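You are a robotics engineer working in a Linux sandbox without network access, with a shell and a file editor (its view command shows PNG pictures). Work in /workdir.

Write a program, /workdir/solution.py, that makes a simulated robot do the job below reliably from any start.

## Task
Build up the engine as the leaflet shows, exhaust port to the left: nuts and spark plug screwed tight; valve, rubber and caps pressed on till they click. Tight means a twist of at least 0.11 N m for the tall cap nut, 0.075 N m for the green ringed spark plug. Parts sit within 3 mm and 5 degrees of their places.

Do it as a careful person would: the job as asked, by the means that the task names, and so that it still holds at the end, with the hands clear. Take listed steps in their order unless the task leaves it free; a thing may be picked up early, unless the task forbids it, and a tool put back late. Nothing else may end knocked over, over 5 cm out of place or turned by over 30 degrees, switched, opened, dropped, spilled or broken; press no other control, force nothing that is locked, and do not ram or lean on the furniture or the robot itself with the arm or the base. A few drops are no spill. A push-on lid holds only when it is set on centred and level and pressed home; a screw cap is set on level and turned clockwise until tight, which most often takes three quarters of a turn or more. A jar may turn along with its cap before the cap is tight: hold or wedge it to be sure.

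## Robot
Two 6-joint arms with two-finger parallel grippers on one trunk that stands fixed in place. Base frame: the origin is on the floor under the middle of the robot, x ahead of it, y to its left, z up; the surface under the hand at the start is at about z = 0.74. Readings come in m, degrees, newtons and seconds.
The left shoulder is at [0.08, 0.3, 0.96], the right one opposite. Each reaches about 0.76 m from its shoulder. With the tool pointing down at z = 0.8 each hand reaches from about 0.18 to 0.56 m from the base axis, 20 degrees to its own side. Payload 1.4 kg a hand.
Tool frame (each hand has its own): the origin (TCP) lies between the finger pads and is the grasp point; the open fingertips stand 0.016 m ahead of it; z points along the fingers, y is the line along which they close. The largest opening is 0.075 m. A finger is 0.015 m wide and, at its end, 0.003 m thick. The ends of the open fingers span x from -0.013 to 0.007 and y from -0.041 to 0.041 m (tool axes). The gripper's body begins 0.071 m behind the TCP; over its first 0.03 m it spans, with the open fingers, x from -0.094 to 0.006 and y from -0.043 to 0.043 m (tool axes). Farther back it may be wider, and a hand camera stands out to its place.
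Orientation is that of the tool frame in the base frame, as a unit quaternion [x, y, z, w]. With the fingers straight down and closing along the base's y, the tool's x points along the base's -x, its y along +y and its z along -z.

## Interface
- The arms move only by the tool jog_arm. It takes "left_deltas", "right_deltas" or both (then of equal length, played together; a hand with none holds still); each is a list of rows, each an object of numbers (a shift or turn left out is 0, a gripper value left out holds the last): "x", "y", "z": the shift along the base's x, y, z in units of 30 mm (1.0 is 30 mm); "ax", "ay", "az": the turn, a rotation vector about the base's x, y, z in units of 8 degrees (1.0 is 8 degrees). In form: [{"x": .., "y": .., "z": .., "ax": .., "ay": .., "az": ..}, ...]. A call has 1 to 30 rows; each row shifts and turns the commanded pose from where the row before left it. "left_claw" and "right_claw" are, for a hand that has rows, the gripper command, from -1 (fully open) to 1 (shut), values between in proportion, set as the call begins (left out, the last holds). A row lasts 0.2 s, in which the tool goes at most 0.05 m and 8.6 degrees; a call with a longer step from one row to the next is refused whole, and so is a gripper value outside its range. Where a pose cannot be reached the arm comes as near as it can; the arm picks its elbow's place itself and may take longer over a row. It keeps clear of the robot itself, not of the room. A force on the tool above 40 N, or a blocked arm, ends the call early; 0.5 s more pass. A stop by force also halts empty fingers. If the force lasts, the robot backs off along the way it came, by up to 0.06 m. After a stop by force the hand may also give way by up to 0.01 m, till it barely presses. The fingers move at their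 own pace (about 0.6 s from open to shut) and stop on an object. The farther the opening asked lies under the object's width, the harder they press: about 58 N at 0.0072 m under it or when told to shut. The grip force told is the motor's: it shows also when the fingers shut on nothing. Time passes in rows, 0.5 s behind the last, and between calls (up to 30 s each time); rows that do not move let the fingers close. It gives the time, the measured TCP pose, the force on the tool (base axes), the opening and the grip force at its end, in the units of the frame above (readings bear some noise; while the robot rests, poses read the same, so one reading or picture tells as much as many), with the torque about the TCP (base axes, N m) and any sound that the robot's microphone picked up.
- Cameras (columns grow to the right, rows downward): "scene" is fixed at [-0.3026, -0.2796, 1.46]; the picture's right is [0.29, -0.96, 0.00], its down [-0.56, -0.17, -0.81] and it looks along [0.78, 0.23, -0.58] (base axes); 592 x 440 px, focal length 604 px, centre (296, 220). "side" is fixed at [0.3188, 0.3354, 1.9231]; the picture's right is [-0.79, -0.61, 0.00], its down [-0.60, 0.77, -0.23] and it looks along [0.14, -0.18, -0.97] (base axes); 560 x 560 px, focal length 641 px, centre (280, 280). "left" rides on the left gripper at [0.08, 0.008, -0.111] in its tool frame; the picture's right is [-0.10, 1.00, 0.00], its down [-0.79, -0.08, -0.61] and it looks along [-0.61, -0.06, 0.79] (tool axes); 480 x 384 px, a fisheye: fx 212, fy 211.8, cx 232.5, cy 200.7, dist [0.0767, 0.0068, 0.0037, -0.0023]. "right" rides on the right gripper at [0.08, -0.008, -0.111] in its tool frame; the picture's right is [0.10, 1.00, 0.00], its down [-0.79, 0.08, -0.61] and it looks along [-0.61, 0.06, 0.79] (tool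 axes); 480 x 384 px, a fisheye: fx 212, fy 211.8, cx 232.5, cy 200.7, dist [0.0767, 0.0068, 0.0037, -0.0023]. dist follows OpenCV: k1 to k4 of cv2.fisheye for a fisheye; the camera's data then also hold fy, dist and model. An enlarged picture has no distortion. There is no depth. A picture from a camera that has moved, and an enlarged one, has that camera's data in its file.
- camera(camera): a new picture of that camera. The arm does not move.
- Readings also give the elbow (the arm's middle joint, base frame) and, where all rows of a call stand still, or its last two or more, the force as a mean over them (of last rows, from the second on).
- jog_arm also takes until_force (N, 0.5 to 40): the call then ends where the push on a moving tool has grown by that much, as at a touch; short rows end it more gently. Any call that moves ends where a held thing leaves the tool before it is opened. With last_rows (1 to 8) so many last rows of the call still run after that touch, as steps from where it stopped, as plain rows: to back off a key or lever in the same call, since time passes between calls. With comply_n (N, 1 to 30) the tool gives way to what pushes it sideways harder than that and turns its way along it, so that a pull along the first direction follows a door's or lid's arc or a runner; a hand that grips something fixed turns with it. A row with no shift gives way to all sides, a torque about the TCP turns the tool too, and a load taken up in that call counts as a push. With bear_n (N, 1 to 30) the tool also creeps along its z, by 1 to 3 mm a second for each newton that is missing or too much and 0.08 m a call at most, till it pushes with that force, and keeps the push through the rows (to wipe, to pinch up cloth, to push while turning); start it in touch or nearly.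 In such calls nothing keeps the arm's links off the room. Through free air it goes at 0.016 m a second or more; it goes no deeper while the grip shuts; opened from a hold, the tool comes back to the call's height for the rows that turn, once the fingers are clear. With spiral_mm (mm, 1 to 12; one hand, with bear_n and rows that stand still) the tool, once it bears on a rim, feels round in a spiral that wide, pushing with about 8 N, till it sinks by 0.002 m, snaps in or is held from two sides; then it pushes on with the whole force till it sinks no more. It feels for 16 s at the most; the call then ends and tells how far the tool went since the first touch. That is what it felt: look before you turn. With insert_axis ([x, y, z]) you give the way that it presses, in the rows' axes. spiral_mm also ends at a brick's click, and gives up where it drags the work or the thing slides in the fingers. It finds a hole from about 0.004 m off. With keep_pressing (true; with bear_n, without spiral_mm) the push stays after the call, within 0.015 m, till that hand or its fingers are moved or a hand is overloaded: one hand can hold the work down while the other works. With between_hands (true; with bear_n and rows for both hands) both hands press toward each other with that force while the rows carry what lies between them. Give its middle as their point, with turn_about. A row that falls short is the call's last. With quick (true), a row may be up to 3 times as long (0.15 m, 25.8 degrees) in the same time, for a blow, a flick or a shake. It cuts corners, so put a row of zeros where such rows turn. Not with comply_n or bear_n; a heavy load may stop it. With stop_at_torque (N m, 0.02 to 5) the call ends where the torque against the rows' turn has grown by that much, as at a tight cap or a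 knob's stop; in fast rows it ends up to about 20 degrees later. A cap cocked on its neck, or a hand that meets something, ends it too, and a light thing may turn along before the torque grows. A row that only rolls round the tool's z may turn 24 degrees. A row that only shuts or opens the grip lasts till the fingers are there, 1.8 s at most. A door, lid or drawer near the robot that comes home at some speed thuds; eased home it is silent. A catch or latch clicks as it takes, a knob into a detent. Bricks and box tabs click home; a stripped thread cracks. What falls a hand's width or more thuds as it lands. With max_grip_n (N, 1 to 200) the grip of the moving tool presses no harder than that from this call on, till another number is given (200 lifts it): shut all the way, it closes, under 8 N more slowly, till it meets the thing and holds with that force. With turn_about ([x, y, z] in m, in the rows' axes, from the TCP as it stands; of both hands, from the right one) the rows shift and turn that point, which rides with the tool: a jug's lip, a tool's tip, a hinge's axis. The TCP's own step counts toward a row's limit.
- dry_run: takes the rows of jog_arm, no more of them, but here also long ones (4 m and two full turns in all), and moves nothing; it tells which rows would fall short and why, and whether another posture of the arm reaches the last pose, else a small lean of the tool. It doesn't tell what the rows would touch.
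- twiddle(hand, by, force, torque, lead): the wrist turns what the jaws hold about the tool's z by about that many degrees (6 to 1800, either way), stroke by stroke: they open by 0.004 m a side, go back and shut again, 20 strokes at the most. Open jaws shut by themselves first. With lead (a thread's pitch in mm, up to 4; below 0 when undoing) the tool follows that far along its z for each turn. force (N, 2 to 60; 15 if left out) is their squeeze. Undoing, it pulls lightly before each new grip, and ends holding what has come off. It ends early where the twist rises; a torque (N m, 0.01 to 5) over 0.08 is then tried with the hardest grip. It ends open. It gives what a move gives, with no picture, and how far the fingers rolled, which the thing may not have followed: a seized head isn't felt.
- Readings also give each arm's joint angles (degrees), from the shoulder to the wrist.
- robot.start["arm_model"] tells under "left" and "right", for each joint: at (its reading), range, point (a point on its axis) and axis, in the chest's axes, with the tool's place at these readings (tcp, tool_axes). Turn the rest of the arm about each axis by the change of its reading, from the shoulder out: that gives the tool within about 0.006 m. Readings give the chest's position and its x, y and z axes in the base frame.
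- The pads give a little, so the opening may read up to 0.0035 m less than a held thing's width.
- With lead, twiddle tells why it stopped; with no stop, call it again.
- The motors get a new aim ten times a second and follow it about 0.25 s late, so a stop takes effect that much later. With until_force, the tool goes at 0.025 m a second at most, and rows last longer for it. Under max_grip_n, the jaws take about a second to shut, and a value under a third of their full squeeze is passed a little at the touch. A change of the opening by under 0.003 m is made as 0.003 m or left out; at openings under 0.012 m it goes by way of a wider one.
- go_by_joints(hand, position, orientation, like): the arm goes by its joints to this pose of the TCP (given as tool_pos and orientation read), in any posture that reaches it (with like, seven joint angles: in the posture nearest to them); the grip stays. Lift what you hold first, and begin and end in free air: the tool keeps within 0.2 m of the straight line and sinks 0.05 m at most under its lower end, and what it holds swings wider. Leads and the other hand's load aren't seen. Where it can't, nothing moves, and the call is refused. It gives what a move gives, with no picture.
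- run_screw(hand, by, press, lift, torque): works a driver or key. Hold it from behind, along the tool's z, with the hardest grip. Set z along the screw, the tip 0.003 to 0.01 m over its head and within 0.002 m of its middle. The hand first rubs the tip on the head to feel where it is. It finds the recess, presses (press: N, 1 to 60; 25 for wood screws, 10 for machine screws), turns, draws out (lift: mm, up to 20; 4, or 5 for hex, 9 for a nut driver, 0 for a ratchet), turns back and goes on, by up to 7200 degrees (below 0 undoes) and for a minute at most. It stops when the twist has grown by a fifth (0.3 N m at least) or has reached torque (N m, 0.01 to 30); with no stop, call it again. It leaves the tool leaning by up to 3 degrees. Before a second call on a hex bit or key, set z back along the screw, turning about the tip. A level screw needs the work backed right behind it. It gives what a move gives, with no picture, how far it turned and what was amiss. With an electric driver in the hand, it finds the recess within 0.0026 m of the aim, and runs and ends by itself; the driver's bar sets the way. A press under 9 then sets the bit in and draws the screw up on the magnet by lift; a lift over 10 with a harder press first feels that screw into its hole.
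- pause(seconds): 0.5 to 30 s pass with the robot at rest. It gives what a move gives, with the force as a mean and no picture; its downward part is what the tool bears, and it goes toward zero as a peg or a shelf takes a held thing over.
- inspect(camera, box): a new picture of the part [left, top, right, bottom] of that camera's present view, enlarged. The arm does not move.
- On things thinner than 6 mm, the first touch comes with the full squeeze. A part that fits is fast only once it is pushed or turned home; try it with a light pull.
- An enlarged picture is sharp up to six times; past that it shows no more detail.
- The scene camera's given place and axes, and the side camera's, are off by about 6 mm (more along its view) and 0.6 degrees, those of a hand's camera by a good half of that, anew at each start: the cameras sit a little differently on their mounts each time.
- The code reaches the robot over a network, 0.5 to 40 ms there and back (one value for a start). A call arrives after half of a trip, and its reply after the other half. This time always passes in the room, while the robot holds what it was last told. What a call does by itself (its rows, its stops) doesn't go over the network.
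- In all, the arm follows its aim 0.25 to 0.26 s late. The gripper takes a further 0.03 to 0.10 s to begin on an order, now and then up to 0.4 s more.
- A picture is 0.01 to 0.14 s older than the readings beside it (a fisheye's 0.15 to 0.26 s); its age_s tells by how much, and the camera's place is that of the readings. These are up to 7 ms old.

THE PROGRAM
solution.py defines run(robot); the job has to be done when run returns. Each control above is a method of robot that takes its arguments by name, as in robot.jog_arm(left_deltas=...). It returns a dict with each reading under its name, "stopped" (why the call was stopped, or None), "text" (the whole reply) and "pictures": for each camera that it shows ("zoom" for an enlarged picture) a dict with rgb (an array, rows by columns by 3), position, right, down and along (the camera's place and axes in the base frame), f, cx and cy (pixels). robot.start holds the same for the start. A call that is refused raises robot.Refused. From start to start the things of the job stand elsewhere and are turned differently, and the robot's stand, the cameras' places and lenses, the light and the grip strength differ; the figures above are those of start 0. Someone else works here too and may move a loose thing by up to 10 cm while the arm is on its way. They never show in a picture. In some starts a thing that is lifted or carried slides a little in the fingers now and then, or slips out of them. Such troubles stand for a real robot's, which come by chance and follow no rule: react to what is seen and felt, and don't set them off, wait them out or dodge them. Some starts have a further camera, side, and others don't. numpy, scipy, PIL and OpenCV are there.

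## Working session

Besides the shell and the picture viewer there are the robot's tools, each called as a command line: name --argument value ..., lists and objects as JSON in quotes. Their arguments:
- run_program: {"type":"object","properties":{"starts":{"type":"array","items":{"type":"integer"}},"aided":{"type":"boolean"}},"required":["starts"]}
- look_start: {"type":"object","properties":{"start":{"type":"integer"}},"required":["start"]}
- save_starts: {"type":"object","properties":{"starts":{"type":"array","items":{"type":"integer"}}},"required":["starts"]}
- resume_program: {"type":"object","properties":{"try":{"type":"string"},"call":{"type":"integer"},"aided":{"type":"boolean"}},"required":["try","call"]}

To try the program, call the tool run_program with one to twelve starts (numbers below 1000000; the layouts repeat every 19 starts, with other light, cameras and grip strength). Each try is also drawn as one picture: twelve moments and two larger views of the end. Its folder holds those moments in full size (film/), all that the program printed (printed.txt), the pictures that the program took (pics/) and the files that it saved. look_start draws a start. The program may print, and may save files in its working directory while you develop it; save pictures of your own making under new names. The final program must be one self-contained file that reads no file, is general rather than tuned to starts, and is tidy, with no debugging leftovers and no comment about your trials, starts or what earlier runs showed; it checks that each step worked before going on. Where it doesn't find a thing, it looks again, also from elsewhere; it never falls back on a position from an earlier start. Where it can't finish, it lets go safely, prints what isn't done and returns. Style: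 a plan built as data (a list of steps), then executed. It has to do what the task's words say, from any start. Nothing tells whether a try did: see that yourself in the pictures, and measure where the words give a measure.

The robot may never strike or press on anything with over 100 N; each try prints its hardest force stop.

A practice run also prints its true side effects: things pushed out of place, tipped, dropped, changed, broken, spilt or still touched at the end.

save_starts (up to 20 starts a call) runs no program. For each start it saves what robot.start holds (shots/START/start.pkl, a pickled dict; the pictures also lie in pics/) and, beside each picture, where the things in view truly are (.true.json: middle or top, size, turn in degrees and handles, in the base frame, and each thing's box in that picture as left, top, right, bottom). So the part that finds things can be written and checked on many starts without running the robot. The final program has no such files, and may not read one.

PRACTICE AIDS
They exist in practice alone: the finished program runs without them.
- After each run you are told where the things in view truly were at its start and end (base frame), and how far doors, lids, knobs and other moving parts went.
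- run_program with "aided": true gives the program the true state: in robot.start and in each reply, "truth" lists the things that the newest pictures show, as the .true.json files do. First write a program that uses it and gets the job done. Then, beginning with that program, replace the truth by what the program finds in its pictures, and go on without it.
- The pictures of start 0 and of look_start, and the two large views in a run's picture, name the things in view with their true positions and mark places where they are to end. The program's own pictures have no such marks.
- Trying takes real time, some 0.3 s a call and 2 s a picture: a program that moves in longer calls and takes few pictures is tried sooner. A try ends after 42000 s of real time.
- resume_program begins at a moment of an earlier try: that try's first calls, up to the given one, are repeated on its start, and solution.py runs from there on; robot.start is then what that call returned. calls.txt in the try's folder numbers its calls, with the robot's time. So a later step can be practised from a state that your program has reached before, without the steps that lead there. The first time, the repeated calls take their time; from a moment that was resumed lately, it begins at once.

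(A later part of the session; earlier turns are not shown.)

```bash
cd /workdir; cat src/h_skills.py
```

```text
# ---------------------------------------------------------------- handling parts

class Hands(Survey):
    """Taking parts up and putting them down."""

    def examine(self, arm, part, slack=0.012, doubt=0.005, twists=(0, -6, 6, -12, 12)):
        """Find a resting part again in a close picture. Gives its match, or None if other things hide it."""
        view, start = arm.picture(part.centre(), part.shape.radius + slack), part.T.copy()
        motions = [about(part.centre(), rot(Z * a * DEG)) for a in twists]
        whole, shown, sure = (len(visible(view, part, covers, 999)[0])
                              for covers in ([], self.covers(arm), self.covers(arm) + [self.room.trunk]))
        if shown < 0.25 * whole + 10:
            return None
        match = refind(view, part, self.covers(arm), part.spun(motions), slack, np.array([doubt, doubt, 0.0015]),
                       (1.5 * DEG, 1.5 * DEG, 8 * DEG), np.eye(3))[0]
        trace('examine', part.name, match, G6(start, part.T))
        show(view, [part], 'examine')
        if match < 0.6:
            part.T = start
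        return match if match >= 0.6 or sure > 0.7 * shown else None

    def examine_load(self, arm):
        """Find how the part sits in the fingers. Tells whether it was made out."""
        part, axes = arm.load, arm.hand.T[:3, :3]
        arm.check_load()
        start, tips, best = part.T.copy(), apply(arm.hand.T, [0, 0, 0.01]), (0.5, part.T.copy())
        for slack, most, handicap in ((0.006, 12, 0), (0.016, 30, 0.06)):
            view = arm.picture(part.centre(), part.shape.radius + slack + 0.002)
            motions = [about(tips, rot(axes[:, 1] * a * DEG)) for a in sorted(range(-most, most + 1, 6), key=abs)]
            match, edges = refind(view, part, self.covers(arm), part.spun(motions), slack,
                                  np.array([0.25, 0.1, 0.25]) * slack, (2 * DEG, 5 * DEG, 3 * DEG), axes)
            trace('load', part.name, match, edges, G6(start, part.T), 'opening', arm.opening * 1000)
            show(view, [part], 'load')
            best = max(best, (match * min(edges / 30, 1) - handicap, part.T), key=lambda result: result[0])
            part.T = start
            if match > part.kind.plain:
                break
        part.T = best[1]
        if part.shape.radius > 0.04 and best[0] < part.kind.plain:
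            return hunt(view, part, self.covers(arm), tips, axes, best[0], part.kind.plain + 0.08) > 0.6
        return best[0] > 0.5

    def get_level(self, arm, point):
        """Learn from a wide picture of the big things round a point how high the hand is."""
        view = arm.picture(point, 0.16)
        bodies = [body for body in self.things(BLOCK, BOARD, RACK) if norm(body.centre() - point) < 0.2]
        free = [arm.hand.doubt(0.002, 0.005)]
        free += [body.doubt((0.003, 0.003, 1e-5), (1e-5, 1e-5, 0.02)) for body in bodies]
        fit([(view, body) for body in bodies + [self.engine]], free, self.covers(arm), reach=6 * MM)
        trace('level', G6(arm.hand.prior, arm.hand.T))
        arm.learn()

    def get_round(self, arm, T):
        """Lower the open fingers round a part to a pose. If one of them lands on it, they go up and aim anew."""
        way = exit_way(T)
        arm.glide(shifted(T, MM * way), step=0.005)
        short = gap(T, arm.hand.T)[:3] @ way
        if short > 8 * MM:
            trace('landed', G6(T, arm.hand.T))
            arm.glide(shifted(T, (short + 6 * MM) * way), step=0.005)
            arm.settle(shifted(T, (short + 5 * MM) * way))
            arm.glide(shifted(T, MM * way), step=0.005)

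    def grasp(self, move, part, force):
        """Shut the fingers on a part, with a look at it from several heights on the way down."""
        arm, start, way = move.arm, part.T, exit_way(part.T @ move.grasp)

        def tool(height):
            return shifted(part.spun_to(start) @ move.grasp, height * way)

        arm.other.park()
        arm.jaws(move.opening)
        heights = [0.08, HOVER, 0.014]
        path, room = arm.postures(np.array([tool(height) for height in np.linspace(0.08, HOVER, 4)]))
        if room.min() < 2 * DEG or arm.free(path) < 7 * MM:
            del heights[0]
        arm.travel(arm.postures(tool(heights[0]))[0], rest=3)
        self.get_level(arm, part.centre())
        seen = False
        for height in heights:
            if height < heights[0]:
                arm.glide(tool(height), step=0.007, rest=3, free=True)
            match = self.examine(arm, part, *((0.004, 0.001) if seen else (0.012, 0.002)))
            if match is not None and match < 0.6 and seen:
                match = self.examine(arm, part, 0.012, 0.002)
            if match is not None and match < (0.42 if seen else 0.6) and height <= HOVER:
                raise Trouble(f"the {part.name} is not where it was")
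            seen |= match is not None and match >= 0.6
        self.get_round(arm, tool(0))
        thin = part.shape.high[2] < 3 * MM
        arm.settle(tool(-0.5 * MM * thin), tries=9)
        if thin and gap(tool(0), arm.hand.T)[2] > 0.4 * MM:
            arm.sink(arm.hand.T[:3, 3], gap(tool(0), arm.hand.T)[2] + 0.6 * MM)
        arm.jaws(0, force, rows=7)
        trace('grip', arm.opening * 1000, 'of', move.width * 1000, arm.reply[arm.side + '_grasp_force'], G6(tool(0), arm.hand.T))
        if not 0.55 * move.width < arm.opening < move.width + (9 if move.drag else 4) * MM:
            arm.jaws(move.opening, rows=4)
            arm.lift(HOVER * way)
            raise Trouble(f"the fingers have missed the {part.name}")
        return (inv(arm.hand.T) @ tool(0))[1, 3] * Y

    def take(self, move, part):
        """Pick a part up. Tells whether it was made out in the fingers."""
        arm, way = move.arm, exit_way(part.T @ move.grasp)
        centring = self.grasp(move, part, part.kind.grip)
        part.T, part.parent = shifted(move.skew @ inv(arm.hand.T) @ part.T, -centring), arm.hand
        arm.load, arm.gripped = part, arm.opening
        arm.lift(HOVER * way, rest=3)
        arm.retreat()
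        return self.examine_load(arm)

    def drag(self, move, part):
        """Slide a part over the bench to where it can be picked up."""
        arm = move.arm
        self.grasp(move, part, 20)
        self.examine(arm, part, 0.02, twists=range(-36, 37, 6))
        motions = way_nearer(arm, part)
        poses, pull = motions @ arm.hand.T, unit(apply(motions[-1], part.centre()) - part.centre())
        path = arm.divided([arm.q, *arm.postures(poses)[0]], 0.008, 3 * DEG)[1:]
        trace('drag', pull, G6(part.T, motions[-1] @ part.T), len(path))
        lead = arm.leaning(0.7 * part.kind.weight * pull, poses[0, :3, 3])
        arm.follow(path, push=np.outer(np.linspace(1, 0.5, len(path)), lead))
        trace('dragged', arm.opening * 1000, G6(poses[-1], arm.hand.T))
        if arm.opening > 0.5 * move.width:
            part.T = motions[-1] @ part.T
        arm.play([arm.q] * 2)
        arm.jaws(move.opening, rows=4)
        arm.lift(HOVER * exit_way(arm.hand.T), step=0.006)
        arm.retreat()

    def rake(self, part, arm, T, shift, force):
        """Set the fingertips on a part, in a pose of the hand, and draw it along by a shift while they push down."""
        centre = part.centre()
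        trace('rake', arm.side, shift * 1000, angle(T[:3, 2], -Z) / DEG)
        arm.other.park()
        arm.jaws(0, 20, rows=3)
        arm.travel(arm.postures(shifted(T, HOVER * Z))[0], rest=3)
        self.get_level(arm, centre)
        if (self.examine(arm, part, doubt=0.002) or 1) < 0.42:
            raise Trouble(f"the {part.name} is not where it was")
        T = shifted(T, part.centre() - centre + 4 * MM * Z)
        arm.glide(T, step=0.007, free=True)
        if part.kind is not HEAD:
            arm.settle(T)
        trace('rake at', G6(T, arm.hand.T))
        arm.sink(T[:3, 3], gap(T, arm.hand.T)[2] + 6 * MM)
        trace('rake down', G6(T, arm.hand.T))
        shares = np.r_[np.linspace(0, 1, max(round(norm(shift) / 0.008), 10)), 1, 1, 1]
        path = arm.postures(np.array([shifted(arm.hand.T, shift * share) for share in shares]))[0]
        lead = arm.leaning(0.7 * part.kind.weight * unit(shift) - force * Z, T[:3, 3])
        arm.follow(path, rest=1, push=np.outer(np.r_[np.ones(len(path) - 1), 0.3], lead))
        trace('raked', G6(shifted(T, shift), arm.hand.T))
        arm.play([arm.q])
        arm.lift(HOVER * Z)
        arm.retreat()
        part.T = shifted(part.T, 0.7 * shift)

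    def release(self, arm, rise=HOVER, least=3 * MM):
        """Let the load go and rise from it. The fingers open by the least margin, or wider if there is room."""
        part, arm.load = arm.load, None
        part.hand_over(None)
        arm.play([arm.q] * 2)
        shift = rise * exit_way(arm.hand.T)
        path = arm.postures(np.array([arm.hand.T, shifted(arm.hand.T, shift / 2)]))[0]
        free = [wide for wide in MARGINS if arm.clearance(path, arm.opening + 2 * wide, [part], table=False) > 3 * MM]
        arm.jaws(min(arm.opening + 2 * max([least] + free) + 1.5 * MM, MOST_OPEN), rows=4)
        arm.lift(shift, step=0.006, rest=3)

    def put_down(self, arm, planned=None):
        """Set the load on the bench: as planned, if the hold allows it."""
        part = arm.load
        for _ in range(3):
            spin = None if planned is None else Station(arm, part, planned, taking=False).best()
            T, hold = way_down(arm) if spin is None else planned @ spin, part.T
            arm.travel(arm.postures(shifted(T, 0.025 * Z) @ inv(hold))[0], rest=3)
            self.examine_load(arm)
            T = T @ inv(part.spun_to(hold)) @ part.T
            if norm(between(hold, part.spun_to(hold)) * SPAN) < 4 * MM:
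                break
        self.get_level(arm, T[:3, 3])
        arm.glide(shifted(T, 4 * MM * Z) @ inv(part.T), step=0.007, rest=0)
        arm.glide(shifted(T, -4 * MM * Z) @ inv(part.T), step=0.002)
        trace('put down', spin is not None, G6(T, part.world()))
        self.release(arm, least=5 * MM)
        part.T = pose((*part.T[:2, 3], T[2, 3]), T[:3, :3])
        part.T = part.rested(self.room)

    def recover(self, keep=None):
        """Bring both hands into the open, and empty but for a part that may be kept."""
        for arm in self.arms:
            if arm.load is not None:
                arm.play([arm.q] * 3)
            elif norm(gap(arm.modelled(), arm.hand.T)[:3]) > 8 * MM:
                arm.forget()
            if arm.has_lost():
                arm.load.hand_over(None)
                arm.load = None
            if arm.load is None and arm.reply[arm.side + "_grasp_force"] > 4:
                arm.jaws(min(arm.opening + 0.008, MOST_OPEN), rows=4)
            arm.retreat()
        for arm in self.arms:
            if arm.load not in (None, keep):
                arm.other.park()
                self.put_down(arm)


# ---------------------------------------------------------------- fitting parts

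class Fitter(Hands):
    """Work at the engine."""

    def __init__(self, robot):
        super().__init__(robot)
        self.tips, self.watched, self.strokes = None, False, []

    def marks(self, point):
        """The things on the engine by which a camera finds its place near a point."""
        self.tips = self.tips or Body("tips", stud_tips_shape(), np.eye(4), self.engine)
        return [self.engine, self.tips] + [body for body in self.room.bodies if getattr(body, "fitted", False)
                                           and norm(body.centre() - point) < 0.07 + 1.5 * body.shape.radius]

    def wide_view(self, arm, point):
        """A picture of a point and of much of the engine."""
        view = arm.picture((point + self.place(30, 0, 70)) / 2, 0.11)
        view.covers += self.covers(arm)
        return view

    def lock_on(self, view, marks):
        """Fit a hand's pose to the marks in its picture, from further first guesses if need be. Gives the match."""
        arm, pairs, results = view.arm, [(view, body) for body in marks], []
        told = arm.hand.T

        def first_guesses():
            yield told
            yield arm.modelled()
            for body in sorted(marks, key=lambda body: -len(visible(view, body, [], 999)[0]))[:2]:
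                arm.hand.T = arm.modelled()
                shrink = max(2, round(0.0007 / view.pixel_size(body.centre())))
                for _, _, glance in guesses(view, body, [], [np.eye(4)], 20, shrink):
                    yield inv(glance) @ arm.modelled()

        for guess in first_guesses():
            arm.hand.T = guess
            arm.hand.doubt(0.003, 0.01)
            fit(pairs, [arm.hand], reach=6 * MM)
            match = overall(fit(pairs, [arm.hand], reach=1.5 * MM))
            results.append((match - 0.03 * bool(results) - 4 * norm(gap(told, arm.hand.T)[:3]), match, arm.hand.T))
            if match > 0.78:
                break
        _, match, arm.hand.T = max(results, key=lambda result: result[0])
        trace('lock', arm.side, np.array([r[1] for r in results]), G6(told, arm.hand.T))
        if match < 0.5:
            arm.hand.T = told
        return match

    def orient(self, arm, point):
        """Learn from a wide picture of the engine where the hand is. Gives the match."""
        match = self.lock_on(self.wide_view(arm, point), self.marks(point))
        arm.learn()
        return match

    def watch(self, arm, mouth, path):
        """Bring the other arm's camera to where it sees a mouth from the side. Tells whether it got there."""
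        part, point = arm.load, mouth[:3, 3]
        hand = Frame(shifted(mouth, 3 * MM * Z) @ inv(part.T))
        bodies = [Body(body.name, body.shape, body.T, hand) for body in arm.cover()]
        bodies += [body for body in self.room.bodies if body is not part]
        ahead = unit(point - apply(hand.T, arm.mount[:3, 3]))
        held = Body(part.name, part.shape, part.T, hand)

        def want(eyes):
            return 6 * (unit(point - eyes) @ ahead) ** 2

        def sees(share, eye):
            points = apply(held.world(), part.shape.outline(apply(inv(held.world()), eye))[0])
            points = points[thinned(len(points), 200)]
            points = points[unhidden(eye, points, [held], held)]
            rim = point + level(polygon(4 * MM, 6), 1.5 * MM)
            return unhidden(eye, points, bodies).mean() > share and unhidden(eye, rim, bodies).mean() > 0.8

        for share in (0.55, 0.3):
            if arm.other.face(point, (0.19, 0.3), (10, 42), want, functools.partial(sees, share), path):
                arm.other.play([arm.other.q])
                return True
        return False

    def close_ups(self, arm, point, radius):
        """Pictures of a point from the hand that holds the load, and from the one that watches."""
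        views = [one.picture(point, radius) for one in [arm, arm.other][:1 + self.watched]]
        for view in views:
            view.covers += self.covers(view.arm)
        return views

    def triangulate(self, arm):
< truncated lines 297-310 >
...atch - 0.015 * bool(results), part.world()))
        match, T = max(results, key=lambda result: result[0])
        part.place(T if match > 0.6 else start)
        trace('triangulate', np.array([m for m, _ in results]), G6(start, part.world()))
        for view in (own, other): show(view, [part], 'triangulate')

    def make_out(self, arm, point):
        """Find the hands' poses and that of the load from scratch."""
        self.orient(arm, point)
        self.watched = self.watched and self.orient(arm.other, point) > 0.55
        self.examine_load(arm)
        if self.watched:
            self.triangulate(arm)

    def line_up(self, arm, point):
        """Find how the load stands to the engine, from a wide picture and close ones. Gives the load's match."""
        part, marks = arm.load, self.marks(point)
        arm.check_load()
        wide = self.wide_view(arm, point)
        views = self.close_ups(arm, (point + part.centre()) / 2, max(0.04, part.shape.radius + 0.005))
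        self.lock_on(wide, marks)
        loose = 1.0 if len(visible(views[0], part, [], 99)[0]) > 30 else 0.15
        free = [arm.hand.doubt(0.002, 0.007), arm.other.hand.doubt(0.0005, 0.001),
                part.doubt(loose * np.array([2, 0.6, 2]) * MM, loose * np.array([1, 3, 2]) * DEG, arm.hand.T[:3, :3])]
        free += [body.doubt((0.3 * MM, 0.3 * MM, 1e-5), (1e-4, 1e-4, 0.3 * DEG)) for body in marks[2:]]
        scene = [(view, body) for view in views + [wide] for body in marks]
        fit(scene, free, reach=1.5 * MM)
        fit([(view, part) for view in views], [part], reach=3 * MM)
        results = fit([(view, part) for view in views] + scene, free, reach=MM)
        trace('line up', np.array(results[:len(views)]).T.ravel(), 'marks', np.array([overall(results[len(views) + k * len(marks):][:len(marks)]) for k in range(len(views) + 1)]), G6(arm.hand.prior, arm.hand.T)[:3], G6(arm.other.hand.prior, arm.other.hand.T)[:3], 'part', G6(part.prior, part.T))
        for view in views: show(view, [part] + marks, 'line up', view.covers)
        arm.learn()
        arm.other.hand.T = arm.other.hand.prior
        for body in marks[2:]:
            body.T = blend(body.prior, body.T, 0.3 * (overall(results[len(views):]) > 0.75))
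        return min([match for match, edges in results[:len(views)] if edges > 20], default=0.0)

    def follow_load(self, arm, point):
        """Keep track of how the load stands to the engine. Tells whether it was made out."""
        if self.line_up(arm, point) > 0.6:
            return True
        self.make_out(arm, point)
        return self.line_up(arm, point) > 0.45

    def align(self, arm, mouth, play, rounds=12):
        """Bring the load in line with a pose some millimetres under it. Gives its height over that pose."""
        part, blind = arm.load, 0
        lever = float(np.clip(part.shape.radius, 0.018, 0.04))
        for count in range(rounds + 1):
            blind += not self.follow_load(arm, mouth()[:3, 3])
            if blind > 2:
                raise Trouble(f"the {part.name} cannot be made out over its seat")
            way, error = arm.sinking(part.world()[:3, 3]), gap(part.world(), part.over(mouth()))
            height = -error[2]
            shoulder = arm.linkage.jacobian(arm.q, part.world()[:3, 3])[:, 1]
            error -= shoulder * error[2] / shoulder[2]
            trace('off', error[:2] * 1000, 'height', height * 1000, error[3:] / DEG)
            if not 2.5 * MM < height < 10 * MM:
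                error[:3] += way * (height - 6 * MM) / -way[2]
            error[3:5] *= max(0, 1 - 1.7 * DEG / max(norm(error[3:5]), 1e-9))
            weights = np.diag([1, 1, 1, lever, lever, lever if part.kind.order else 0])
            weights[:3, :3] -= 0.7 * np.outer(way, way)
            if count == rounds or norm(weights @ error) < play * (1 + count / 16):
                return height
            if norm(weights @ error) > 5 * MM:
                self.bring_to(arm, mouth(), 7 * MM)
            else:
                arm.nudge_by(error, part.world()[:3, 3], weights)

    def bring_to(self, arm, T, height, **options):
        arm.glide(shifted(arm.load.over(T), height * Z) @ inv(arm.load.T), step=0.005, **options)

    def depth_in(self, arm, mouth):
        """How deep the load is in an opening; below zero if it is not in line with it, or not to be made out."""
        if not self.follow_load(arm, mouth()[:3, 3]):
            return -1.0
        error = gap(arm.load.over(mouth()), arm.load.world())
        way = arm.sinking(arm.load.world()[:3, 3])
        trace('lowered', error * np.repeat([1000, 1 / DEG], 3))
        astray = min(norm(error[:2]), norm(error[:2] - way[:2] * error[2] / way[2]))
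        return max(-error[2], 0) if astray < (4 if arm.load.kind.weight else 2.5) * MM else -astray

    def insert(self, arm, mouth, step, guided):
        """Bring the load over a pose at which it enters an opening, and lower it into that.

        A guided load is on the studs already, and cannot be far off."""
        part = arm.load
        for count in range(4):
            arm.anchor()
            if count or not guided:
                self.make_out(arm, mouth()[:3, 3])
            self.bring_to(arm, mouth(), 7.5 * MM, free=not guided)
            height = self.align(arm, mouth, step.play * MM * (1 + 0.5 * guided), 3 if guided else 12)
            arm.sink(part.world()[:3, 3], height + step.depth * MM)
            depth = self.depth_in(arm, mouth)
            if 0 <= depth < step.enough * MM:
                arm.shake(part.world()[:3, 3], 1.3 * MM, 0, step.push)
                depth = self.depth_in(arm, mouth)
            if depth >= step.enough * MM:
                return
            self.bring_to(arm, mouth(), 12 * MM)
        raise Trouble(f"the {part.name} does not go on")

    def look_from(self, arm, part, eyes):
        """Take an arm's camera to where it sees a part on the engine, away from these earlier places."""
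        covers = [body for body in self.room.bodies if body is not part]
        points = apply(part.world(), part.shape.edges[thinned(len(part.shape.edges), 60), :3])

        def want(places):
            return sum(5 * np.exp(-np.sum((places - eye) ** 2, 1) / 0.12 ** 2) for eye in eyes)

        arm.other.park()
        return arm.face(part.centre(), (0.17 + part.shape.radius, 0.3 + part.shape.radius), (25, 75), want,
                        lambda eye: unhidden(eye, points, covers).mean() > 0.3)

    def locate(self, arm, part, poses):
        """Find which of these poses, roughly, a part on the engine has. Tells whether it has one.

        If an arm is given, the first look is from where that is."""
        point, eyes = apply(poses[0], part.shape.middle), []
        arm, first = (self.nearest_arm(point), 1) if arm is None else (arm, 0)
        for count in range(first, first + 4):
            part.place(poses[0])
            if count and not self.look_from(arm, part, eyes):
                arm = arm.other
                continue
            eyes.append(apply(arm.hand.T, arm.mount[:3, 3]))
            if self.orient(arm, point) < 0.55:
                continue
            view, results = arm.picture(point, part.shape.radius + 0.015), []
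            for T in poses:
                part.place(T)
                fit([(view, part)], [part.doubt(2 * MM, 4 * DEG)], self.covers(arm), reach=3 * MM)
                match, edges = fit([(view, part)], [part], self.covers(arm), MM)[0]
                results.append((match * min(edges / 25, 1), part.world()))
            match, T = max(results, key=lambda result: result[0])
            part.place(T if match > part.kind.faint else poses[0])
            trace('locate', part.name, np.array([m for m, _ in results]), G6(poses[0], T))
            show(view, [part], 'locate', self.covers(arm))
            if match > part.kind.faint:
                return True
        return False

    def touch(self, part, spot, opening, dislike=lambda poses: 0):
        """Set the fingertips of one hand on a spot of a part, given in the part's frame. Gives the arm."""
        point = apply(part.world(), spot)
        poses = fingertips(point + MM * Z)
        rise = max(HOVER, self.place(0, 0, STUD_TOP + 10)[2] - point[2]) if opening == STRADDLE else HOVER
        arm, T = best_touch(self.arms, poses, steepness(poses) + dislike(poses), opening, [part], rise)
        if arm is None:
            raise Trouble(f"no hand reaches the {part.name}")
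        arm.other.park()
        arm.jaws(opening, 20, rows=3)
        arm.travel(arm.postures(shifted(T, rise * Z))[0], rest=3)
        self.orient(arm, point)
        arm.glide(shifted(T, 5 * MM * Z), step=0.008, free=True)
        self.orient(arm, point)
        arm.settle(shifted(T, 4 * MM * Z))
        arm.sink(point, 7 * MM)
        return arm

    def stroke(self, part, seat, thread):
        """The arm and the hand poses of a long clockwise stroke on a seated part, unlike those already tried."""
        options = []
        for arm, lean in itertools.product(self.arms, range(24, 72, 6)):
            hold = pinch((0, 0, thread.height), Y, 0, thread.reach, [lean])[0][0]
            yaws = heading(seat[:3, 3] - arm.linkage.foot) - np.arange(-16, 17) * STRIDE
            poses = poses_of(seat[:3, 3], turns(2, yaws)) @ hold
            q, room = arm.linkage.readings(poses)
            room = np.minimum(room, arm.linkage.readings(shifted(poses, (thread.rise + 8) * MM * Z))[1])
            gaps = np.array([arm.clearance(one[None], thread.opening, [part]) if left > 0 else -1
                             for one, left in zip(q, room)])
            costs = 3 * np.exp(-np.maximum(room, 0) / (7 * DEG)) + np.exp(-np.maximum(gaps, -MM) / (1.5 * MM))
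            costs += sum(likeness(poses, T) for user, T in self.strokes if user is arm)
            costs[(room < 3 * DEG) | (gaps < -MM)] = np.inf
            for steps in (16, 12, 8):
                windows = np.lib.stride_tricks.sliding_window_view(costs, steps + 1).max(1)
                first = int(windows.argmin())
                if windows[first] < np.inf:
                    options.append((16 / steps + lean / 90 + windows[first], arm, poses[first:first + steps + 1]))
        if not options:
            raise Trouble(f"no hand can turn the {part.name}")
        return min(options, key=lambda option: option[0])[1:]

    def gauge(self, arm, part, seat, height):
        """How high a part on its thread stands over its seat; the expected height if it is not to be made out."""
        before, start = arm.hand.T, shifted(part.over(seat), height * Z)
        self.orient(arm, seat[:3, 3])
        part.place(start)
        view = arm.picture(part.centre(), part.shape.radius + 0.01)
        match = refind(view, part, self.covers(arm), part.spun([np.eye(4)]), 0.004, np.array([0.0005, 0.0005, 0.003]),
                       (2 * DEG, 2 * DEG, 10 * DEG), np.eye(3))[0]
        show(view, [part], 'gauge')
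        trace('gauge', match, gap(seat, part.world())[:3] * 1000, 'tilt', angle(part.world()[:3, 2], Z) / DEG, 'phase', heading(part.world()[:3, 0]) / DEG % 60)
        if match < 0.6:
            part.place(start)
        if match < 0.6 and norm(gap(before, arm.hand.T)[:3]) > 4 * MM:
            arm.hand.T = before
            arm.learn()
        return gap(seat, part.world())[2]

    def turn_once(self, arm, poses, thread, force=None):
        """Make a stroke that pushes down with a force, or an idle one over the part. Gives the twist at two points.

        It begins and ends over the first pose: open fingers that turn beside the part would catch on it.
        It is cut short where the part, being tight, forces the fingers aside."""
        high = shifted(poses, thread.rise * MM * Z)
        path, grip, twists = arm.postures(high)[0], {}, []
        arm.anchor()
        if force:
            for _ in range(3):
                arm.settle(high[0], 2.5 * MM, 3)
                arm.glide(poses[0], step=0.006, rest=1)
                trace('  down', G6(poses[0], arm.hand.T))
                if norm(gap(poses[0], arm.hand.T)[:3]) < 6 * MM:
                    break
                arm.glide(high[0], step=0.006)
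            arm.settle(poses[0], 3 * MM, 2)
            path, grip = arm.postures(poses)[0], dict(wait=6, **arm.claw(0, thread.grip))
        for begin, end, options in ((1, len(path) - 4, grip), (len(path) - 4, len(path), {})):
            arm.follow(path[begin:end], rest=1, push=arm.leaning(-(force or 0) * Z, poses[0, :3, 3]), **options)
            twists.append(arm.reply[arm.side + "_ft_torque"][2])
            astray = gap(*arm.linkage.true(np.array([path[end - 1], arm.q]))[2])
            trace('  twist', twists[-1], arm.opening * 1000, astray * np.repeat([1000, 1 / DEG], 3))
            if arm.opening < 0.008:
                raise Trouble("the fingers have missed it in a stroke")
            if force and norm(astray[:2]) > 4.5 * MM:
                break
        back = arm.postures(high[:end][::-1])[0]
        rising = np.linspace(path[end - 1], back[0], 4)[[1, 2, 3, 3]]
        arm.follow(np.vstack([rising, back]), wait=3, **arm.claw(thread.opening))
        return np.array([twists[0], twists[1] if len(twists) > 1 else np.nan])

    def screw(self, part, seat, thread):
        """Turn a part on its thread till it sinks no more and the fingers slip. Tells whether it is tight."""
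        arm, poses = self.stroke(part, seat, thread)
        self.strokes.append((arm, poses[len(poses) // 2]))
        trace('stroke', arm.side, len(poses), angle(poses[0, :3, 2], -Z) / DEG)
        strokes, sinks = round(64 / (len(poses) - 1)), (len(poses) - 1) * STRIDE / (2 * math.pi) * thread.pitch
        height = gap(seat, part.world())[2]

        def stroke():
            return shifted(poses, height * Z)

        arm.other.park()
        arm.jaws(thread.opening)
        arm.travel(arm.postures(shifted(stroke()[0], (thread.rise + 8) * MM * Z))[0], rest=3)
        height = before = self.gauge(arm, part, seat, height)
        arm.glide(shifted(stroke()[0], thread.rise * MM * Z), step=0.006)
        easy, slips, stalls = [self.turn_once(arm, stroke(), thread)], 0, 0
        for count in range(1, 10 * strokes):
            twists = self.turn_once(arm, stroke(), thread, min(2 + 2 * stalls, 6))
            slips = slips + 1 if np.nanmax(twists - np.nanmedian(easy, 0)) > thread.twist else 0
            if not slips:
                easy.append(twists)
                height = max(height - sinks, min(height, 0))
            if count % strokes == 0 or slips == 3:
                height = self.gauge(arm, part, seat, height)
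            if count % strokes == 0:
                stalls, before = (stalls + 1 if before - height < 0.35 * strokes * sinks else 0), height
            firm = slips + 1.5 * stalls
            if firm >= 2.5 and height < 1.3 * MM or firm >= 7:
                break
        arm.lift(0.012 * Z)
        return firm >= 2.5 and height < 2.5 * MM
```

```bash
cd /workdir; cat src/i_plan.py src/j_job.py
```

```text
# ---------------------------------------------------------------- the plan

# Each step puts a part on its seat, a point in the frame of the part that bears it. At each of its gates (heights
# over the seat) the part enters something: it is lined up to within its play, and lowered by a depth, or at least
# by enough; where it sticks, it is stirred under a push. The fingers take it so low over the seat, and then
# finish the work. Lengths are in mm, the push is in N.
Step = collections.namedtuple("Step", "kind bearer seat gates play depth enough push low finish")

WASHER_STEPS = [Step(WASHER, None, (x, y, 171), (STUD_TOP - 171,), 0.5, 4.5, 1.3, 3, 9.5, "drop") for x, y in STUDS]
NUT_STEPS = [Step(NUT, None, (x, y, 173.5), (STUD_TOP - 173.5,), 0.6, 6, 2, 3, 2, "screw") for x, y in STUDS]

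# A step that comes a second time sees that its part is still there: each washer's does so just before its nut's.
PLAN = [
    Step(OIL_CAP, None, (140, -12, 77.8), (10.2,), 0.6, 6, 1.3, 6, 0, "press"),
    Step(VALVE, None, (86, 0, 62), (26,), 0.8, 12, 6, 4, 0, "press"),
    Step(RUBBER, VALVE, (0, 0, 34), (10,), 0.7, 7, 3.5, 9, 0, "press"),
    *[Step(DOWEL, None, (x, y, 87), (STUD_TOP - 87,), 0.65, 7, 3, 3, 6, "drop") for x, y in STUDS[:2]],
    Step(BASE_GASKET, None, (0, 0, DECK), (STUD_TOP - DECK,), 0.9, 7, 3, 2, 48, "aim"),
    Step(BARREL, None, (0, 0, 83.5), (STUD_TOP - 93.5, 48.7, 10), 1.0, 7, 3, 4, 0, "bed"),
    Step(HEAD_GASKET, None, (0, 0, 157.5), (STUD_TOP - 157.5,), 0.55, 7, 3, 2, 6, "drop"),
    Step(HEAD, None, (0, 0, 159), (STUD_TOP - 159,), 0.7, 7, 3, 4, 0, "bed"),
    *WASHER_STEPS,
    *itertools.chain(*zip(WASHER_STEPS, NUT_STEPS)),
    Step(PLUG, HEAD, (0, 0, 0), (12,), 0.8, 6, 2, 3, 3, "screw"),
    Step(PLUG_CAP, PLUG, (0, 0, 40), (29,), 0.7, 7, 3.5, 7, 0, "press"),
]


# ---------------------------------------------------------------- carrying the plan out

class Job(Fitter):
    """Does the steps of a plan, checks each, and tries again where one goes wrong."""

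    def __init__(self, robot):
        super().__init__(robot)
        self.done, self.parts, self.attempts, self.tried = 0, {}, 0, []
        self.part, self.worker, self.placed, self.clicks, self.raked = None, None, False, 0, []

    def seat(self, step, spin=np.eye(4), height=0.0):
        """The pose of a step's part, so many mm over its seat."""
        bearer = self.engine if step.bearer is None else self.things(step.bearer)[0]
        return pose(apply(bearer.world(), np.array(step.seat) * MM) + height * MM * Z, self.engine.T[:3, :3]) @ spin

    def goal(self, step, part, arm):
        """The station at which an arm fits a part."""
        point = self.seat(step)[:3, 3]

        def extra(arm, poses):
            cost = steepness(poses) * (step.finish == "press")
            cost += sum(2 * likeness(poses, T) for T in self.tried)
            if step.kind in (DOWEL, NUT):
                cost += 1.5 * (unit(point - (poses @ arm.mount)[:, :3, 3])[:, 2] < -0.94)
            if step.kind is BARREL:
                cost[poses[:, 2, 2] > -math.cos(43 * DEG)] = np.inf
            if step.finish == "screw":
                lean = np.arccos(-poses[:, 2, 2])
                cost += np.minimum(((lean - 36 * DEG) / (25 * DEG)) ** 2 + (poses[:, 2, 0] > 0), 1.5)
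                for turn_by in (0.7, 1.5):
                    cost += 0.4 * (arm.linkage.readings(about(point, rot(-Z * turn_by)) @ poses)[1] < 3 * DEG)
            return cost

        return Station(arm, part, self.seat(step, height=step.low), self.headroom(step), False, extra)

    def headroom(self, step):
        return (step.gates[0] - step.low) * MM + 0.02

    def moves(self, step, part):
        return plan_moves(self.arms, part, [self.goal(step, part, arm).screen() for arm in self.arms])

    # ---- getting a part into the hand

    def renew(self, part):
        """Have a close look at a loose part, and look for it if it has gone."""
        return self.look_at(part) or self.search(part.kind, part.centre())

    def choose(self, step):
        """The part to take next, which may be one that is in the way, and the move for it."""
        if not self.loose(step.kind):
            self.search(step.kind, None if self.part is None else self.part.centre())
        parts, options = self.loose(step.kind), []
        for part in sorted(parts, key=lambda one: (one is not self.part, norm(one.centre() - self.engine.centre()))):
            options.append((self.moves(step, part)[1] if len(parts) > 1 else 0, part))
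            if options[-1][0] < 2 * REGRASP_COST + 2:
                break
        part = min(options, key=lambda option: option[0])[1]
        self.part = self.renew(part)
        self.part.shunned = part.shunned
        better_seen = part.sure and not self.part.sure and plan_aside(self.arms, self.part)
        if better_seen:
            return self.part, better_seen
        moves, cost = self.moves(step, self.part)
        trace('plan', self.part.name, cost, describe(self, moves))
        arm = self.nearest_arm(self.part.centre())
        if step.kind.drags.any() and (not moves or cost > 4 and remoteness(self.arms, self.part.T)):
            if len(self.raked) < 3 and plan_rake(self.arms, self.part, self.raked):
                return self.part, None
            moves = [move for move in [plan_drag(arm, self.part)] if move] or moves
            trace('drag plan', describe(self, moves))
        if moves:
            return self.part, moves[0]
        return self.clear_way(step, self.part)

    def clear_way(self, step, part):
        """A loose part that keeps the hands from this one, and a move to take it aside; else this one and None."""
        others = [body for body in self.room.bodies if isinstance(getattr(body, "kind", None), Kind)
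                  and not body.fitted and body is not part and norm(body.centre() - part.centre()) < 0.2]
        for other in sorted(others, key=lambda body: norm(body.centre() - part.centre()) - body.shape.radius):
            self.room.bodies.remove(other)
            helps = self.moves(step, part)[0]
            self.room.bodies.append(other)
            if helps and plan_aside(self.arms, other):
                other = self.renew(other)
                move = plan_aside(self.arms, other)
                if move:
                    return other, move
        return part, None

    def draw_out(self, part):
        """Rake a part that no hand can take to where one can."""
        plan = plan_rake(self.arms, part, self.raked)
        if plan is None:
            raise Trouble(f"no hand can get at the {part.name}")
        self.raked.append(plan)
        self.rake(part, *plan, 7.5 if part.kind is HEAD else min(1 + len(self.raked), 5))

    def make_room(self, plan):
        """Take those loose parts aside that will be out of reach once the tall parts of a plan are on."""
        tall = [Body("ghost", step.kind.shape, self.seat(step)) for step in plan if step.kind.weight]
        for part in self.loose(NUT) + self.loose(WASHER) + self.loose(PLUG) + self.loose(PLUG_CAP):
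            bodies, now = self.room.bodies, awkwardness(self.arms, part, part.T)
            self.room.bodies = [body for body in bodies if body not in self.things(BARREL, HEAD)] + tall
            later = awkwardness(self.arms, part, part.T)
            self.room.bodies = bodies
            trace('room', part.name, now, later)
            if later > now + 3:
                part = self.renew(part)
                move = plan_aside(self.arms, part)
                if move:
                    self.take(move, part)
                    self.put_down(move.arm, move.goal)

    def fetch(self, step):
        """Take a step's part, putting it down on the way where need be. Gives the arm and the part's spin."""
        for arm in self.arms:
            if arm.load is not None:
                arm.other.park()
                spin = self.goal(step, arm.load, arm).best() if self.examine_load(arm) else None
                if spin is not None:
                    return arm, spin
                self.put_down(arm)
        for _ in range(8):
            part, move = self.choose(step)
            if move is None:
                self.draw_out(part)
                continue
            try:
                seen = self.drag(move, part) if move.drag else self.take(move, part)
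            except Trouble:
                holds = part.kind.holds
                part.shunned = part.shunned + np.exp(-np.sum((holds - holds[move.hold]) ** 2, (1, 2)) / 0.15)
                raise
            if move.drag:
                continue
            spin = self.goal(step, part, move.arm).best() if move.final and seen else None
            if spin is not None:
                return move.arm, spin
            self.put_down(move.arm, None if move.final else move.goal)
        raise Trouble(f"no hold on the {step.kind.name} serves")

    # ---- putting it on

    def put_on(self, step, arm, spin):
        """Take the load to its seat and let it go there."""
        part, gate = arm.load, step.gates[0]
        for _ in range(3):
            hold = part.T
            high = self.seat(step, spin, gate + (45 if part.kind.weight else 22))
            arm.travel(arm.postures(high @ inv(hold))[0], rest=3)
            self.examine_load(arm)
            spin = spin @ inv(part.spun_to(hold)) @ part.T
            if norm(between(hold, part.spun_to(hold)) * SPAN) < 3 * MM:
                break
            spin = self.goal(step, part, arm).best()
            if spin is None:
                raise Trouble(f"the {part.name} has shifted in the fingers")
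        way = [self.seat(step, spin, height) @ inv(part.T) for height in np.linspace(step.low, gate + 40, 4)]
        self.tried.append(way[0])
        self.watched = self.watch(arm, self.seat(step, spin, gate), arm.postures(np.array(way))[0])
        trace('watched', self.watched)
        for gate in step.gates:
            self.insert(arm, lambda: self.seat(step, spin, gate), step, gate != step.gates[0])
        finish = {"drop": self.drop, "aim": self.aim, "bed": self.bed, "press": self.press, "screw": self.start}
        try:
            finish[step.finish](step, arm, spin)
        except Trouble as trouble:
            print(f"{part.name}: {trouble}")
        if step.finish == "press" and not self.clicked():
            if self.depth_in(arm, lambda: self.seat(step, spin, gate)) < step.enough * MM:
                raise Trouble(f"the {part.name} has not gone in")
        self.placed = True
        self.release(arm, max(self.headroom(step), HOVER))
        return arm

    def drop(self, step, arm, spin):
        if gap(self.seat(step), arm.load.world())[2] > (step.low + 3) * MM:
            self.bring_to(arm, self.seat(step, spin), step.low * MM)

    def aim(self, step, arm, spin):
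        self.bring_to(arm, self.seat(step, spin), (step.low + 2) * MM)
        self.align(arm, lambda: self.seat(step, spin, step.low - 4), 0.55 * MM, 6)

    def bed(self, step, arm, spin):
        part = arm.load
        self.bring_to(arm, self.seat(step, spin), -2 * MM)
        for force in (3, 5, 7, 9):
            self.follow_load(arm, part.world()[:3, 3])
            trace('bed', G6(self.seat(step, spin), part.world()))
            if self.standing(step, part) < 1.5 * MM:
                break
            arm.shake(part.centre(), 2 * MM, 4 * DEG, force + part.kind.weight / 2)

    def press(self, step, arm, spin):
        part = arm.load
        if gap(self.seat(step), part.world())[2] > 6 * MM:
            self.bring_to(arm, self.seat(step, spin), 2 * MM)
        arm.jaws(0, rows=3)
        for force in (12, 20, 28, 36):
            if self.clicked():
                break
            arm.press(part.world()[:3, 3], force)
            trace('press', force, self.room.clicks, G6(self.seat(step, spin), part.world()), said(arm.reply))

    def start(self, step, arm, _spin):
        """Set the load on its thread, and give it a first turn if there is room for that."""
        part, point = arm.load, self.seat(step)[:3, 3]
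        arm.sink(part.world()[:3, 3], 3 * MM)
        arm.other.park()
        poses = np.array([about(point, rot(-Z * k * STRIDE)) @ arm.hand.T for k in range(1, 9)])
        path, room = arm.postures(poses)
        room = np.minimum(room, arm.postures(shifted(poses, HOVER * exit_way(poses)))[1])
        able = [left > 3 * DEG and arm.clearance(q[None], arm.opening + 0.008, [part]) > 2 * MM
                for q, left in zip(path, room)]
        count = (able + [False]).index(False)
        trace('start', count * 7.5, G6(self.seat(step, _spin), part.world()))
        if count:
            arm.follow(path[:count], rest=1, push=arm.leaning(-2 * Z, point))

    # ---- seeing that it is home

    def clicked(self):
        """Whether something has clicked home in this step."""
        return self.room.clicks > self.clicks

    def standing(self, step, part):
        """How high the highest point of a part's base is over its seat."""
        base = level(polygon(0.7 * part.shape.high[0], 8), 0)
        return float(apply(part.world(), base)[:, 2].max() - self.seat(step)[2, 3])

    def secure(self, step, arm):
        """See that the part which has been let go is home, and help it there if it is not."""
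        part = self.part
        spin = min(part.kind.spins, key=lambda spin: norm(gap(self.seat(step, spin), part.world())[3:]))
        for force in (25, 35, 45, 55, None):
            if not self.locate(arm, part, self.hangs(step, spin)):
                self.placed = False
                raise Trouble(f"the {part.name} is not at its seat")
            if step.finish == "screw":
                if self.screw(part, self.seat(step), THREADS[part.kind]):
                    return
                raise Trouble(f"the {part.name} is not tight")
            height = self.standing(step, part)
            trace('standing', height * 1000, self.clicked())
            if height < 2.5 * MM and (self.clicked() or step.finish != "press" or force is None):
                return
            if step.kind.order == 4 and height > (step.gates[0] - 6) * MM:
                self.lift_off(step, part)
            if force is not None:
                arm = self.thumb(part, force) if step.finish == "press" else self.tamp(step, part, spin, force > 40)
        raise Trouble(f"the {part.name} does not go home")

    def hangs(self, step, spin):
        """The seat, and the poses in which a part may hang over it."""
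        if step.finish == "screw":
            return [self.seat(step, spin @ turn(Z, a * DEG), height) for height in (6, 3, 0, 9) for a in (0, 20, 40)]
        poses = [self.seat(step, spin, height) for height in (0, 4, 8, 11)]
        if step.kind.order == 4:
            tilts = [rot(self.engine.T[:3, :3] @ unit(X - Y) * way * 7 * DEG) for way in (1, -1)]
            poses += [about(poses[1][:3, 3], tilt) @ self.seat(step, spin, 5.5) for tilt in tilts]
            perch = self.seat(step, spin, step.gates[0])
            poses += [perch] + [perch @ T @ about(0.029 * X, rot(-Y * tilt * DEG)) @ pose(-tilt / 5 * MM * X) @ inv(T)
                                for T in QUARTER_TURNS for tilt in (12, 22)]
        return poses

    def lift_off(self, step, part):
        """Take back a part that has come to lie on the tips of the studs."""
        moves = self.moves(step, part)[0]
        if moves:
            self.take(moves[0], part)
            self.placed = False
        raise Trouble(f"the {part.name} has caught on the studs")

    def thumb(self, part, force):
        """Press on the top of a part with the fingertips."""
        top = part.shape.high[2] * Z
        arm = self.touch(part, top, PRESS_OPENINGS.get(part.kind, 0.0))
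        arm.press(apply(part.world(), top), force)
        trace('thumb', force, said(arm.reply))
        arm.lift(HOVER * Z, rest=3)
        return arm

    def tamp(self, step, part, spin, stirring):
        """Push a hanging part down and towards its place, with the fingers astride the stud where it is highest."""
        seat, top = self.seat(step, spin), min(part.shape.high[2], 0.012 if part.kind is HEAD else 1)
        spots = [apply(inv(seat), self.place(x, y)) * [1, 1, 0] + top * Z for x, y in STUDS]
        spots = [spot for spot in spots if norm(spot[:2]) < part.shape.radius]
        spot = max(spots, key=lambda spot: apply(part.world(), spot)[2])
        point, out = apply(part.world(), spot), unit((apply(seat, spot) - self.place(0, 0)) * [1, 1, 0])
        opening = 0.008 if part.kind is DOWEL else STRADDLE
        arm = self.touch(part, spot, opening, lambda poses: 2 * (poses[:, :3, 1] @ out) ** 2)
        way = (apply(seat, spot) - point) * [1, 1, 0]
        way += MM * unit(way)
        path = arm.postures(np.array([shifted(arm.hand.T, way * share) for share in np.linspace(0.2, 1, 5)]))[0]
        arm.follow(path, push=arm.leaning(-1.5 * Z, point))
        if stirring:
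            arm.shake(point, 0.12 * opening, 0, 2)
        arm.play([arm.q])
        arm.lift(HOVER * Z, rest=3)
        arm.retreat()
        return arm

    # ---- the whole

    def persist(self, name, action, attempts):
        """Call an action till it goes through. Tells whether it did."""
        for _ in range(attempts):
            try:
                action()
                return True
            except (Trouble, self.robot.Refused, ValueError, IndexError, cv2.error) as trouble:
                print(f"{name}: {trouble}")
                troubled(self, trouble)
        return False

    def look_round(self):
        """Find the things on the bench, with a second look from nearer if any is missing."""
        self.recover()
        self.survey(self.bench_cells())
        if any(len(self.things(sort)) < sort.count for group in BIG_THINGS + SMALL_THINGS for sort in group):
            self.survey(self.bench_cells(), (0.26, 0.36))
        checkpoint(self, 'surveyed')

    def prepare(self):
        """Get ready for the plan. Tells whether that worked."""
        stages = self.raise_hands, self.get_bearings, self.look_round
        return all(self.persist("getting ready", stage, 3) for stage in stages)

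    def attempt(self, step):
        """Go on with a step from wherever the last attempt has left it. Every other time, the part is taken afresh."""
        self.attempts += 1
        self.recover(None if self.attempts % 2 else self.part)
        if step.kind is BARREL and self.attempts in (1, 3):
            self.make_room(PLAN)
        if not self.placed:
            self.worker = self.put_on(step, *self.fetch(step))
            checkpoint(self, 'placed ' + step.kind.name)
        self.secure(step, self.worker)

    def do(self, step):
        """Do one step, and count its part to the engine from then on. Tells whether that worked."""
        self.part, self.worker, self.clicks = self.parts.pop(step, None), None, self.room.clicks
        self.placed, self.attempts, self.tried, self.raked, self.strokes = self.part is not None, 0, [], [], []
        if self.placed:
            self.part.hand_over(None)
            self.part.fitted = False
        if not self.persist(step.kind.name, functools.partial(self.attempt, step), ATTEMPTS):
            return False
        T, seat = self.part.world(), self.seat(step)
        middle = (seat if step.finish == "screw" else T)[:2, 3]
        self.part.place(pose((*middle, seat[2, 3]), swing(T[:3, 2], Z) @ T[:3, :3]))
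        self.part.hand_over(self.engine)
        self.part.fitted, self.parts[step] = True, self.part
        return True

    def work(self, plan):
        """Do the steps of a plan in their order, up to the first that fails."""
        while self.done < len(plan) and self.do(plan[self.done]):
            self.done += 1
            checkpoint(self, f'done {self.done} {plan[self.done - 1].kind.name}')

    def stand_clear(self):
        """Set down whatever the hands still hold, and take them out of the way."""
        self.recover()
        for arm in self.arms:
            arm.park()


def run(robot):
    job = Job(robot)
    if job.prepare():
        job.work(PLAN)
    job.persist("standing clear", job.stand_clear, 4)
    left = [step.kind.name for step in dict.fromkeys(PLAN) if step not in job.parts]
    print(f"Not done: {', '.join(left)}." if left else "The engine is built up.")
```

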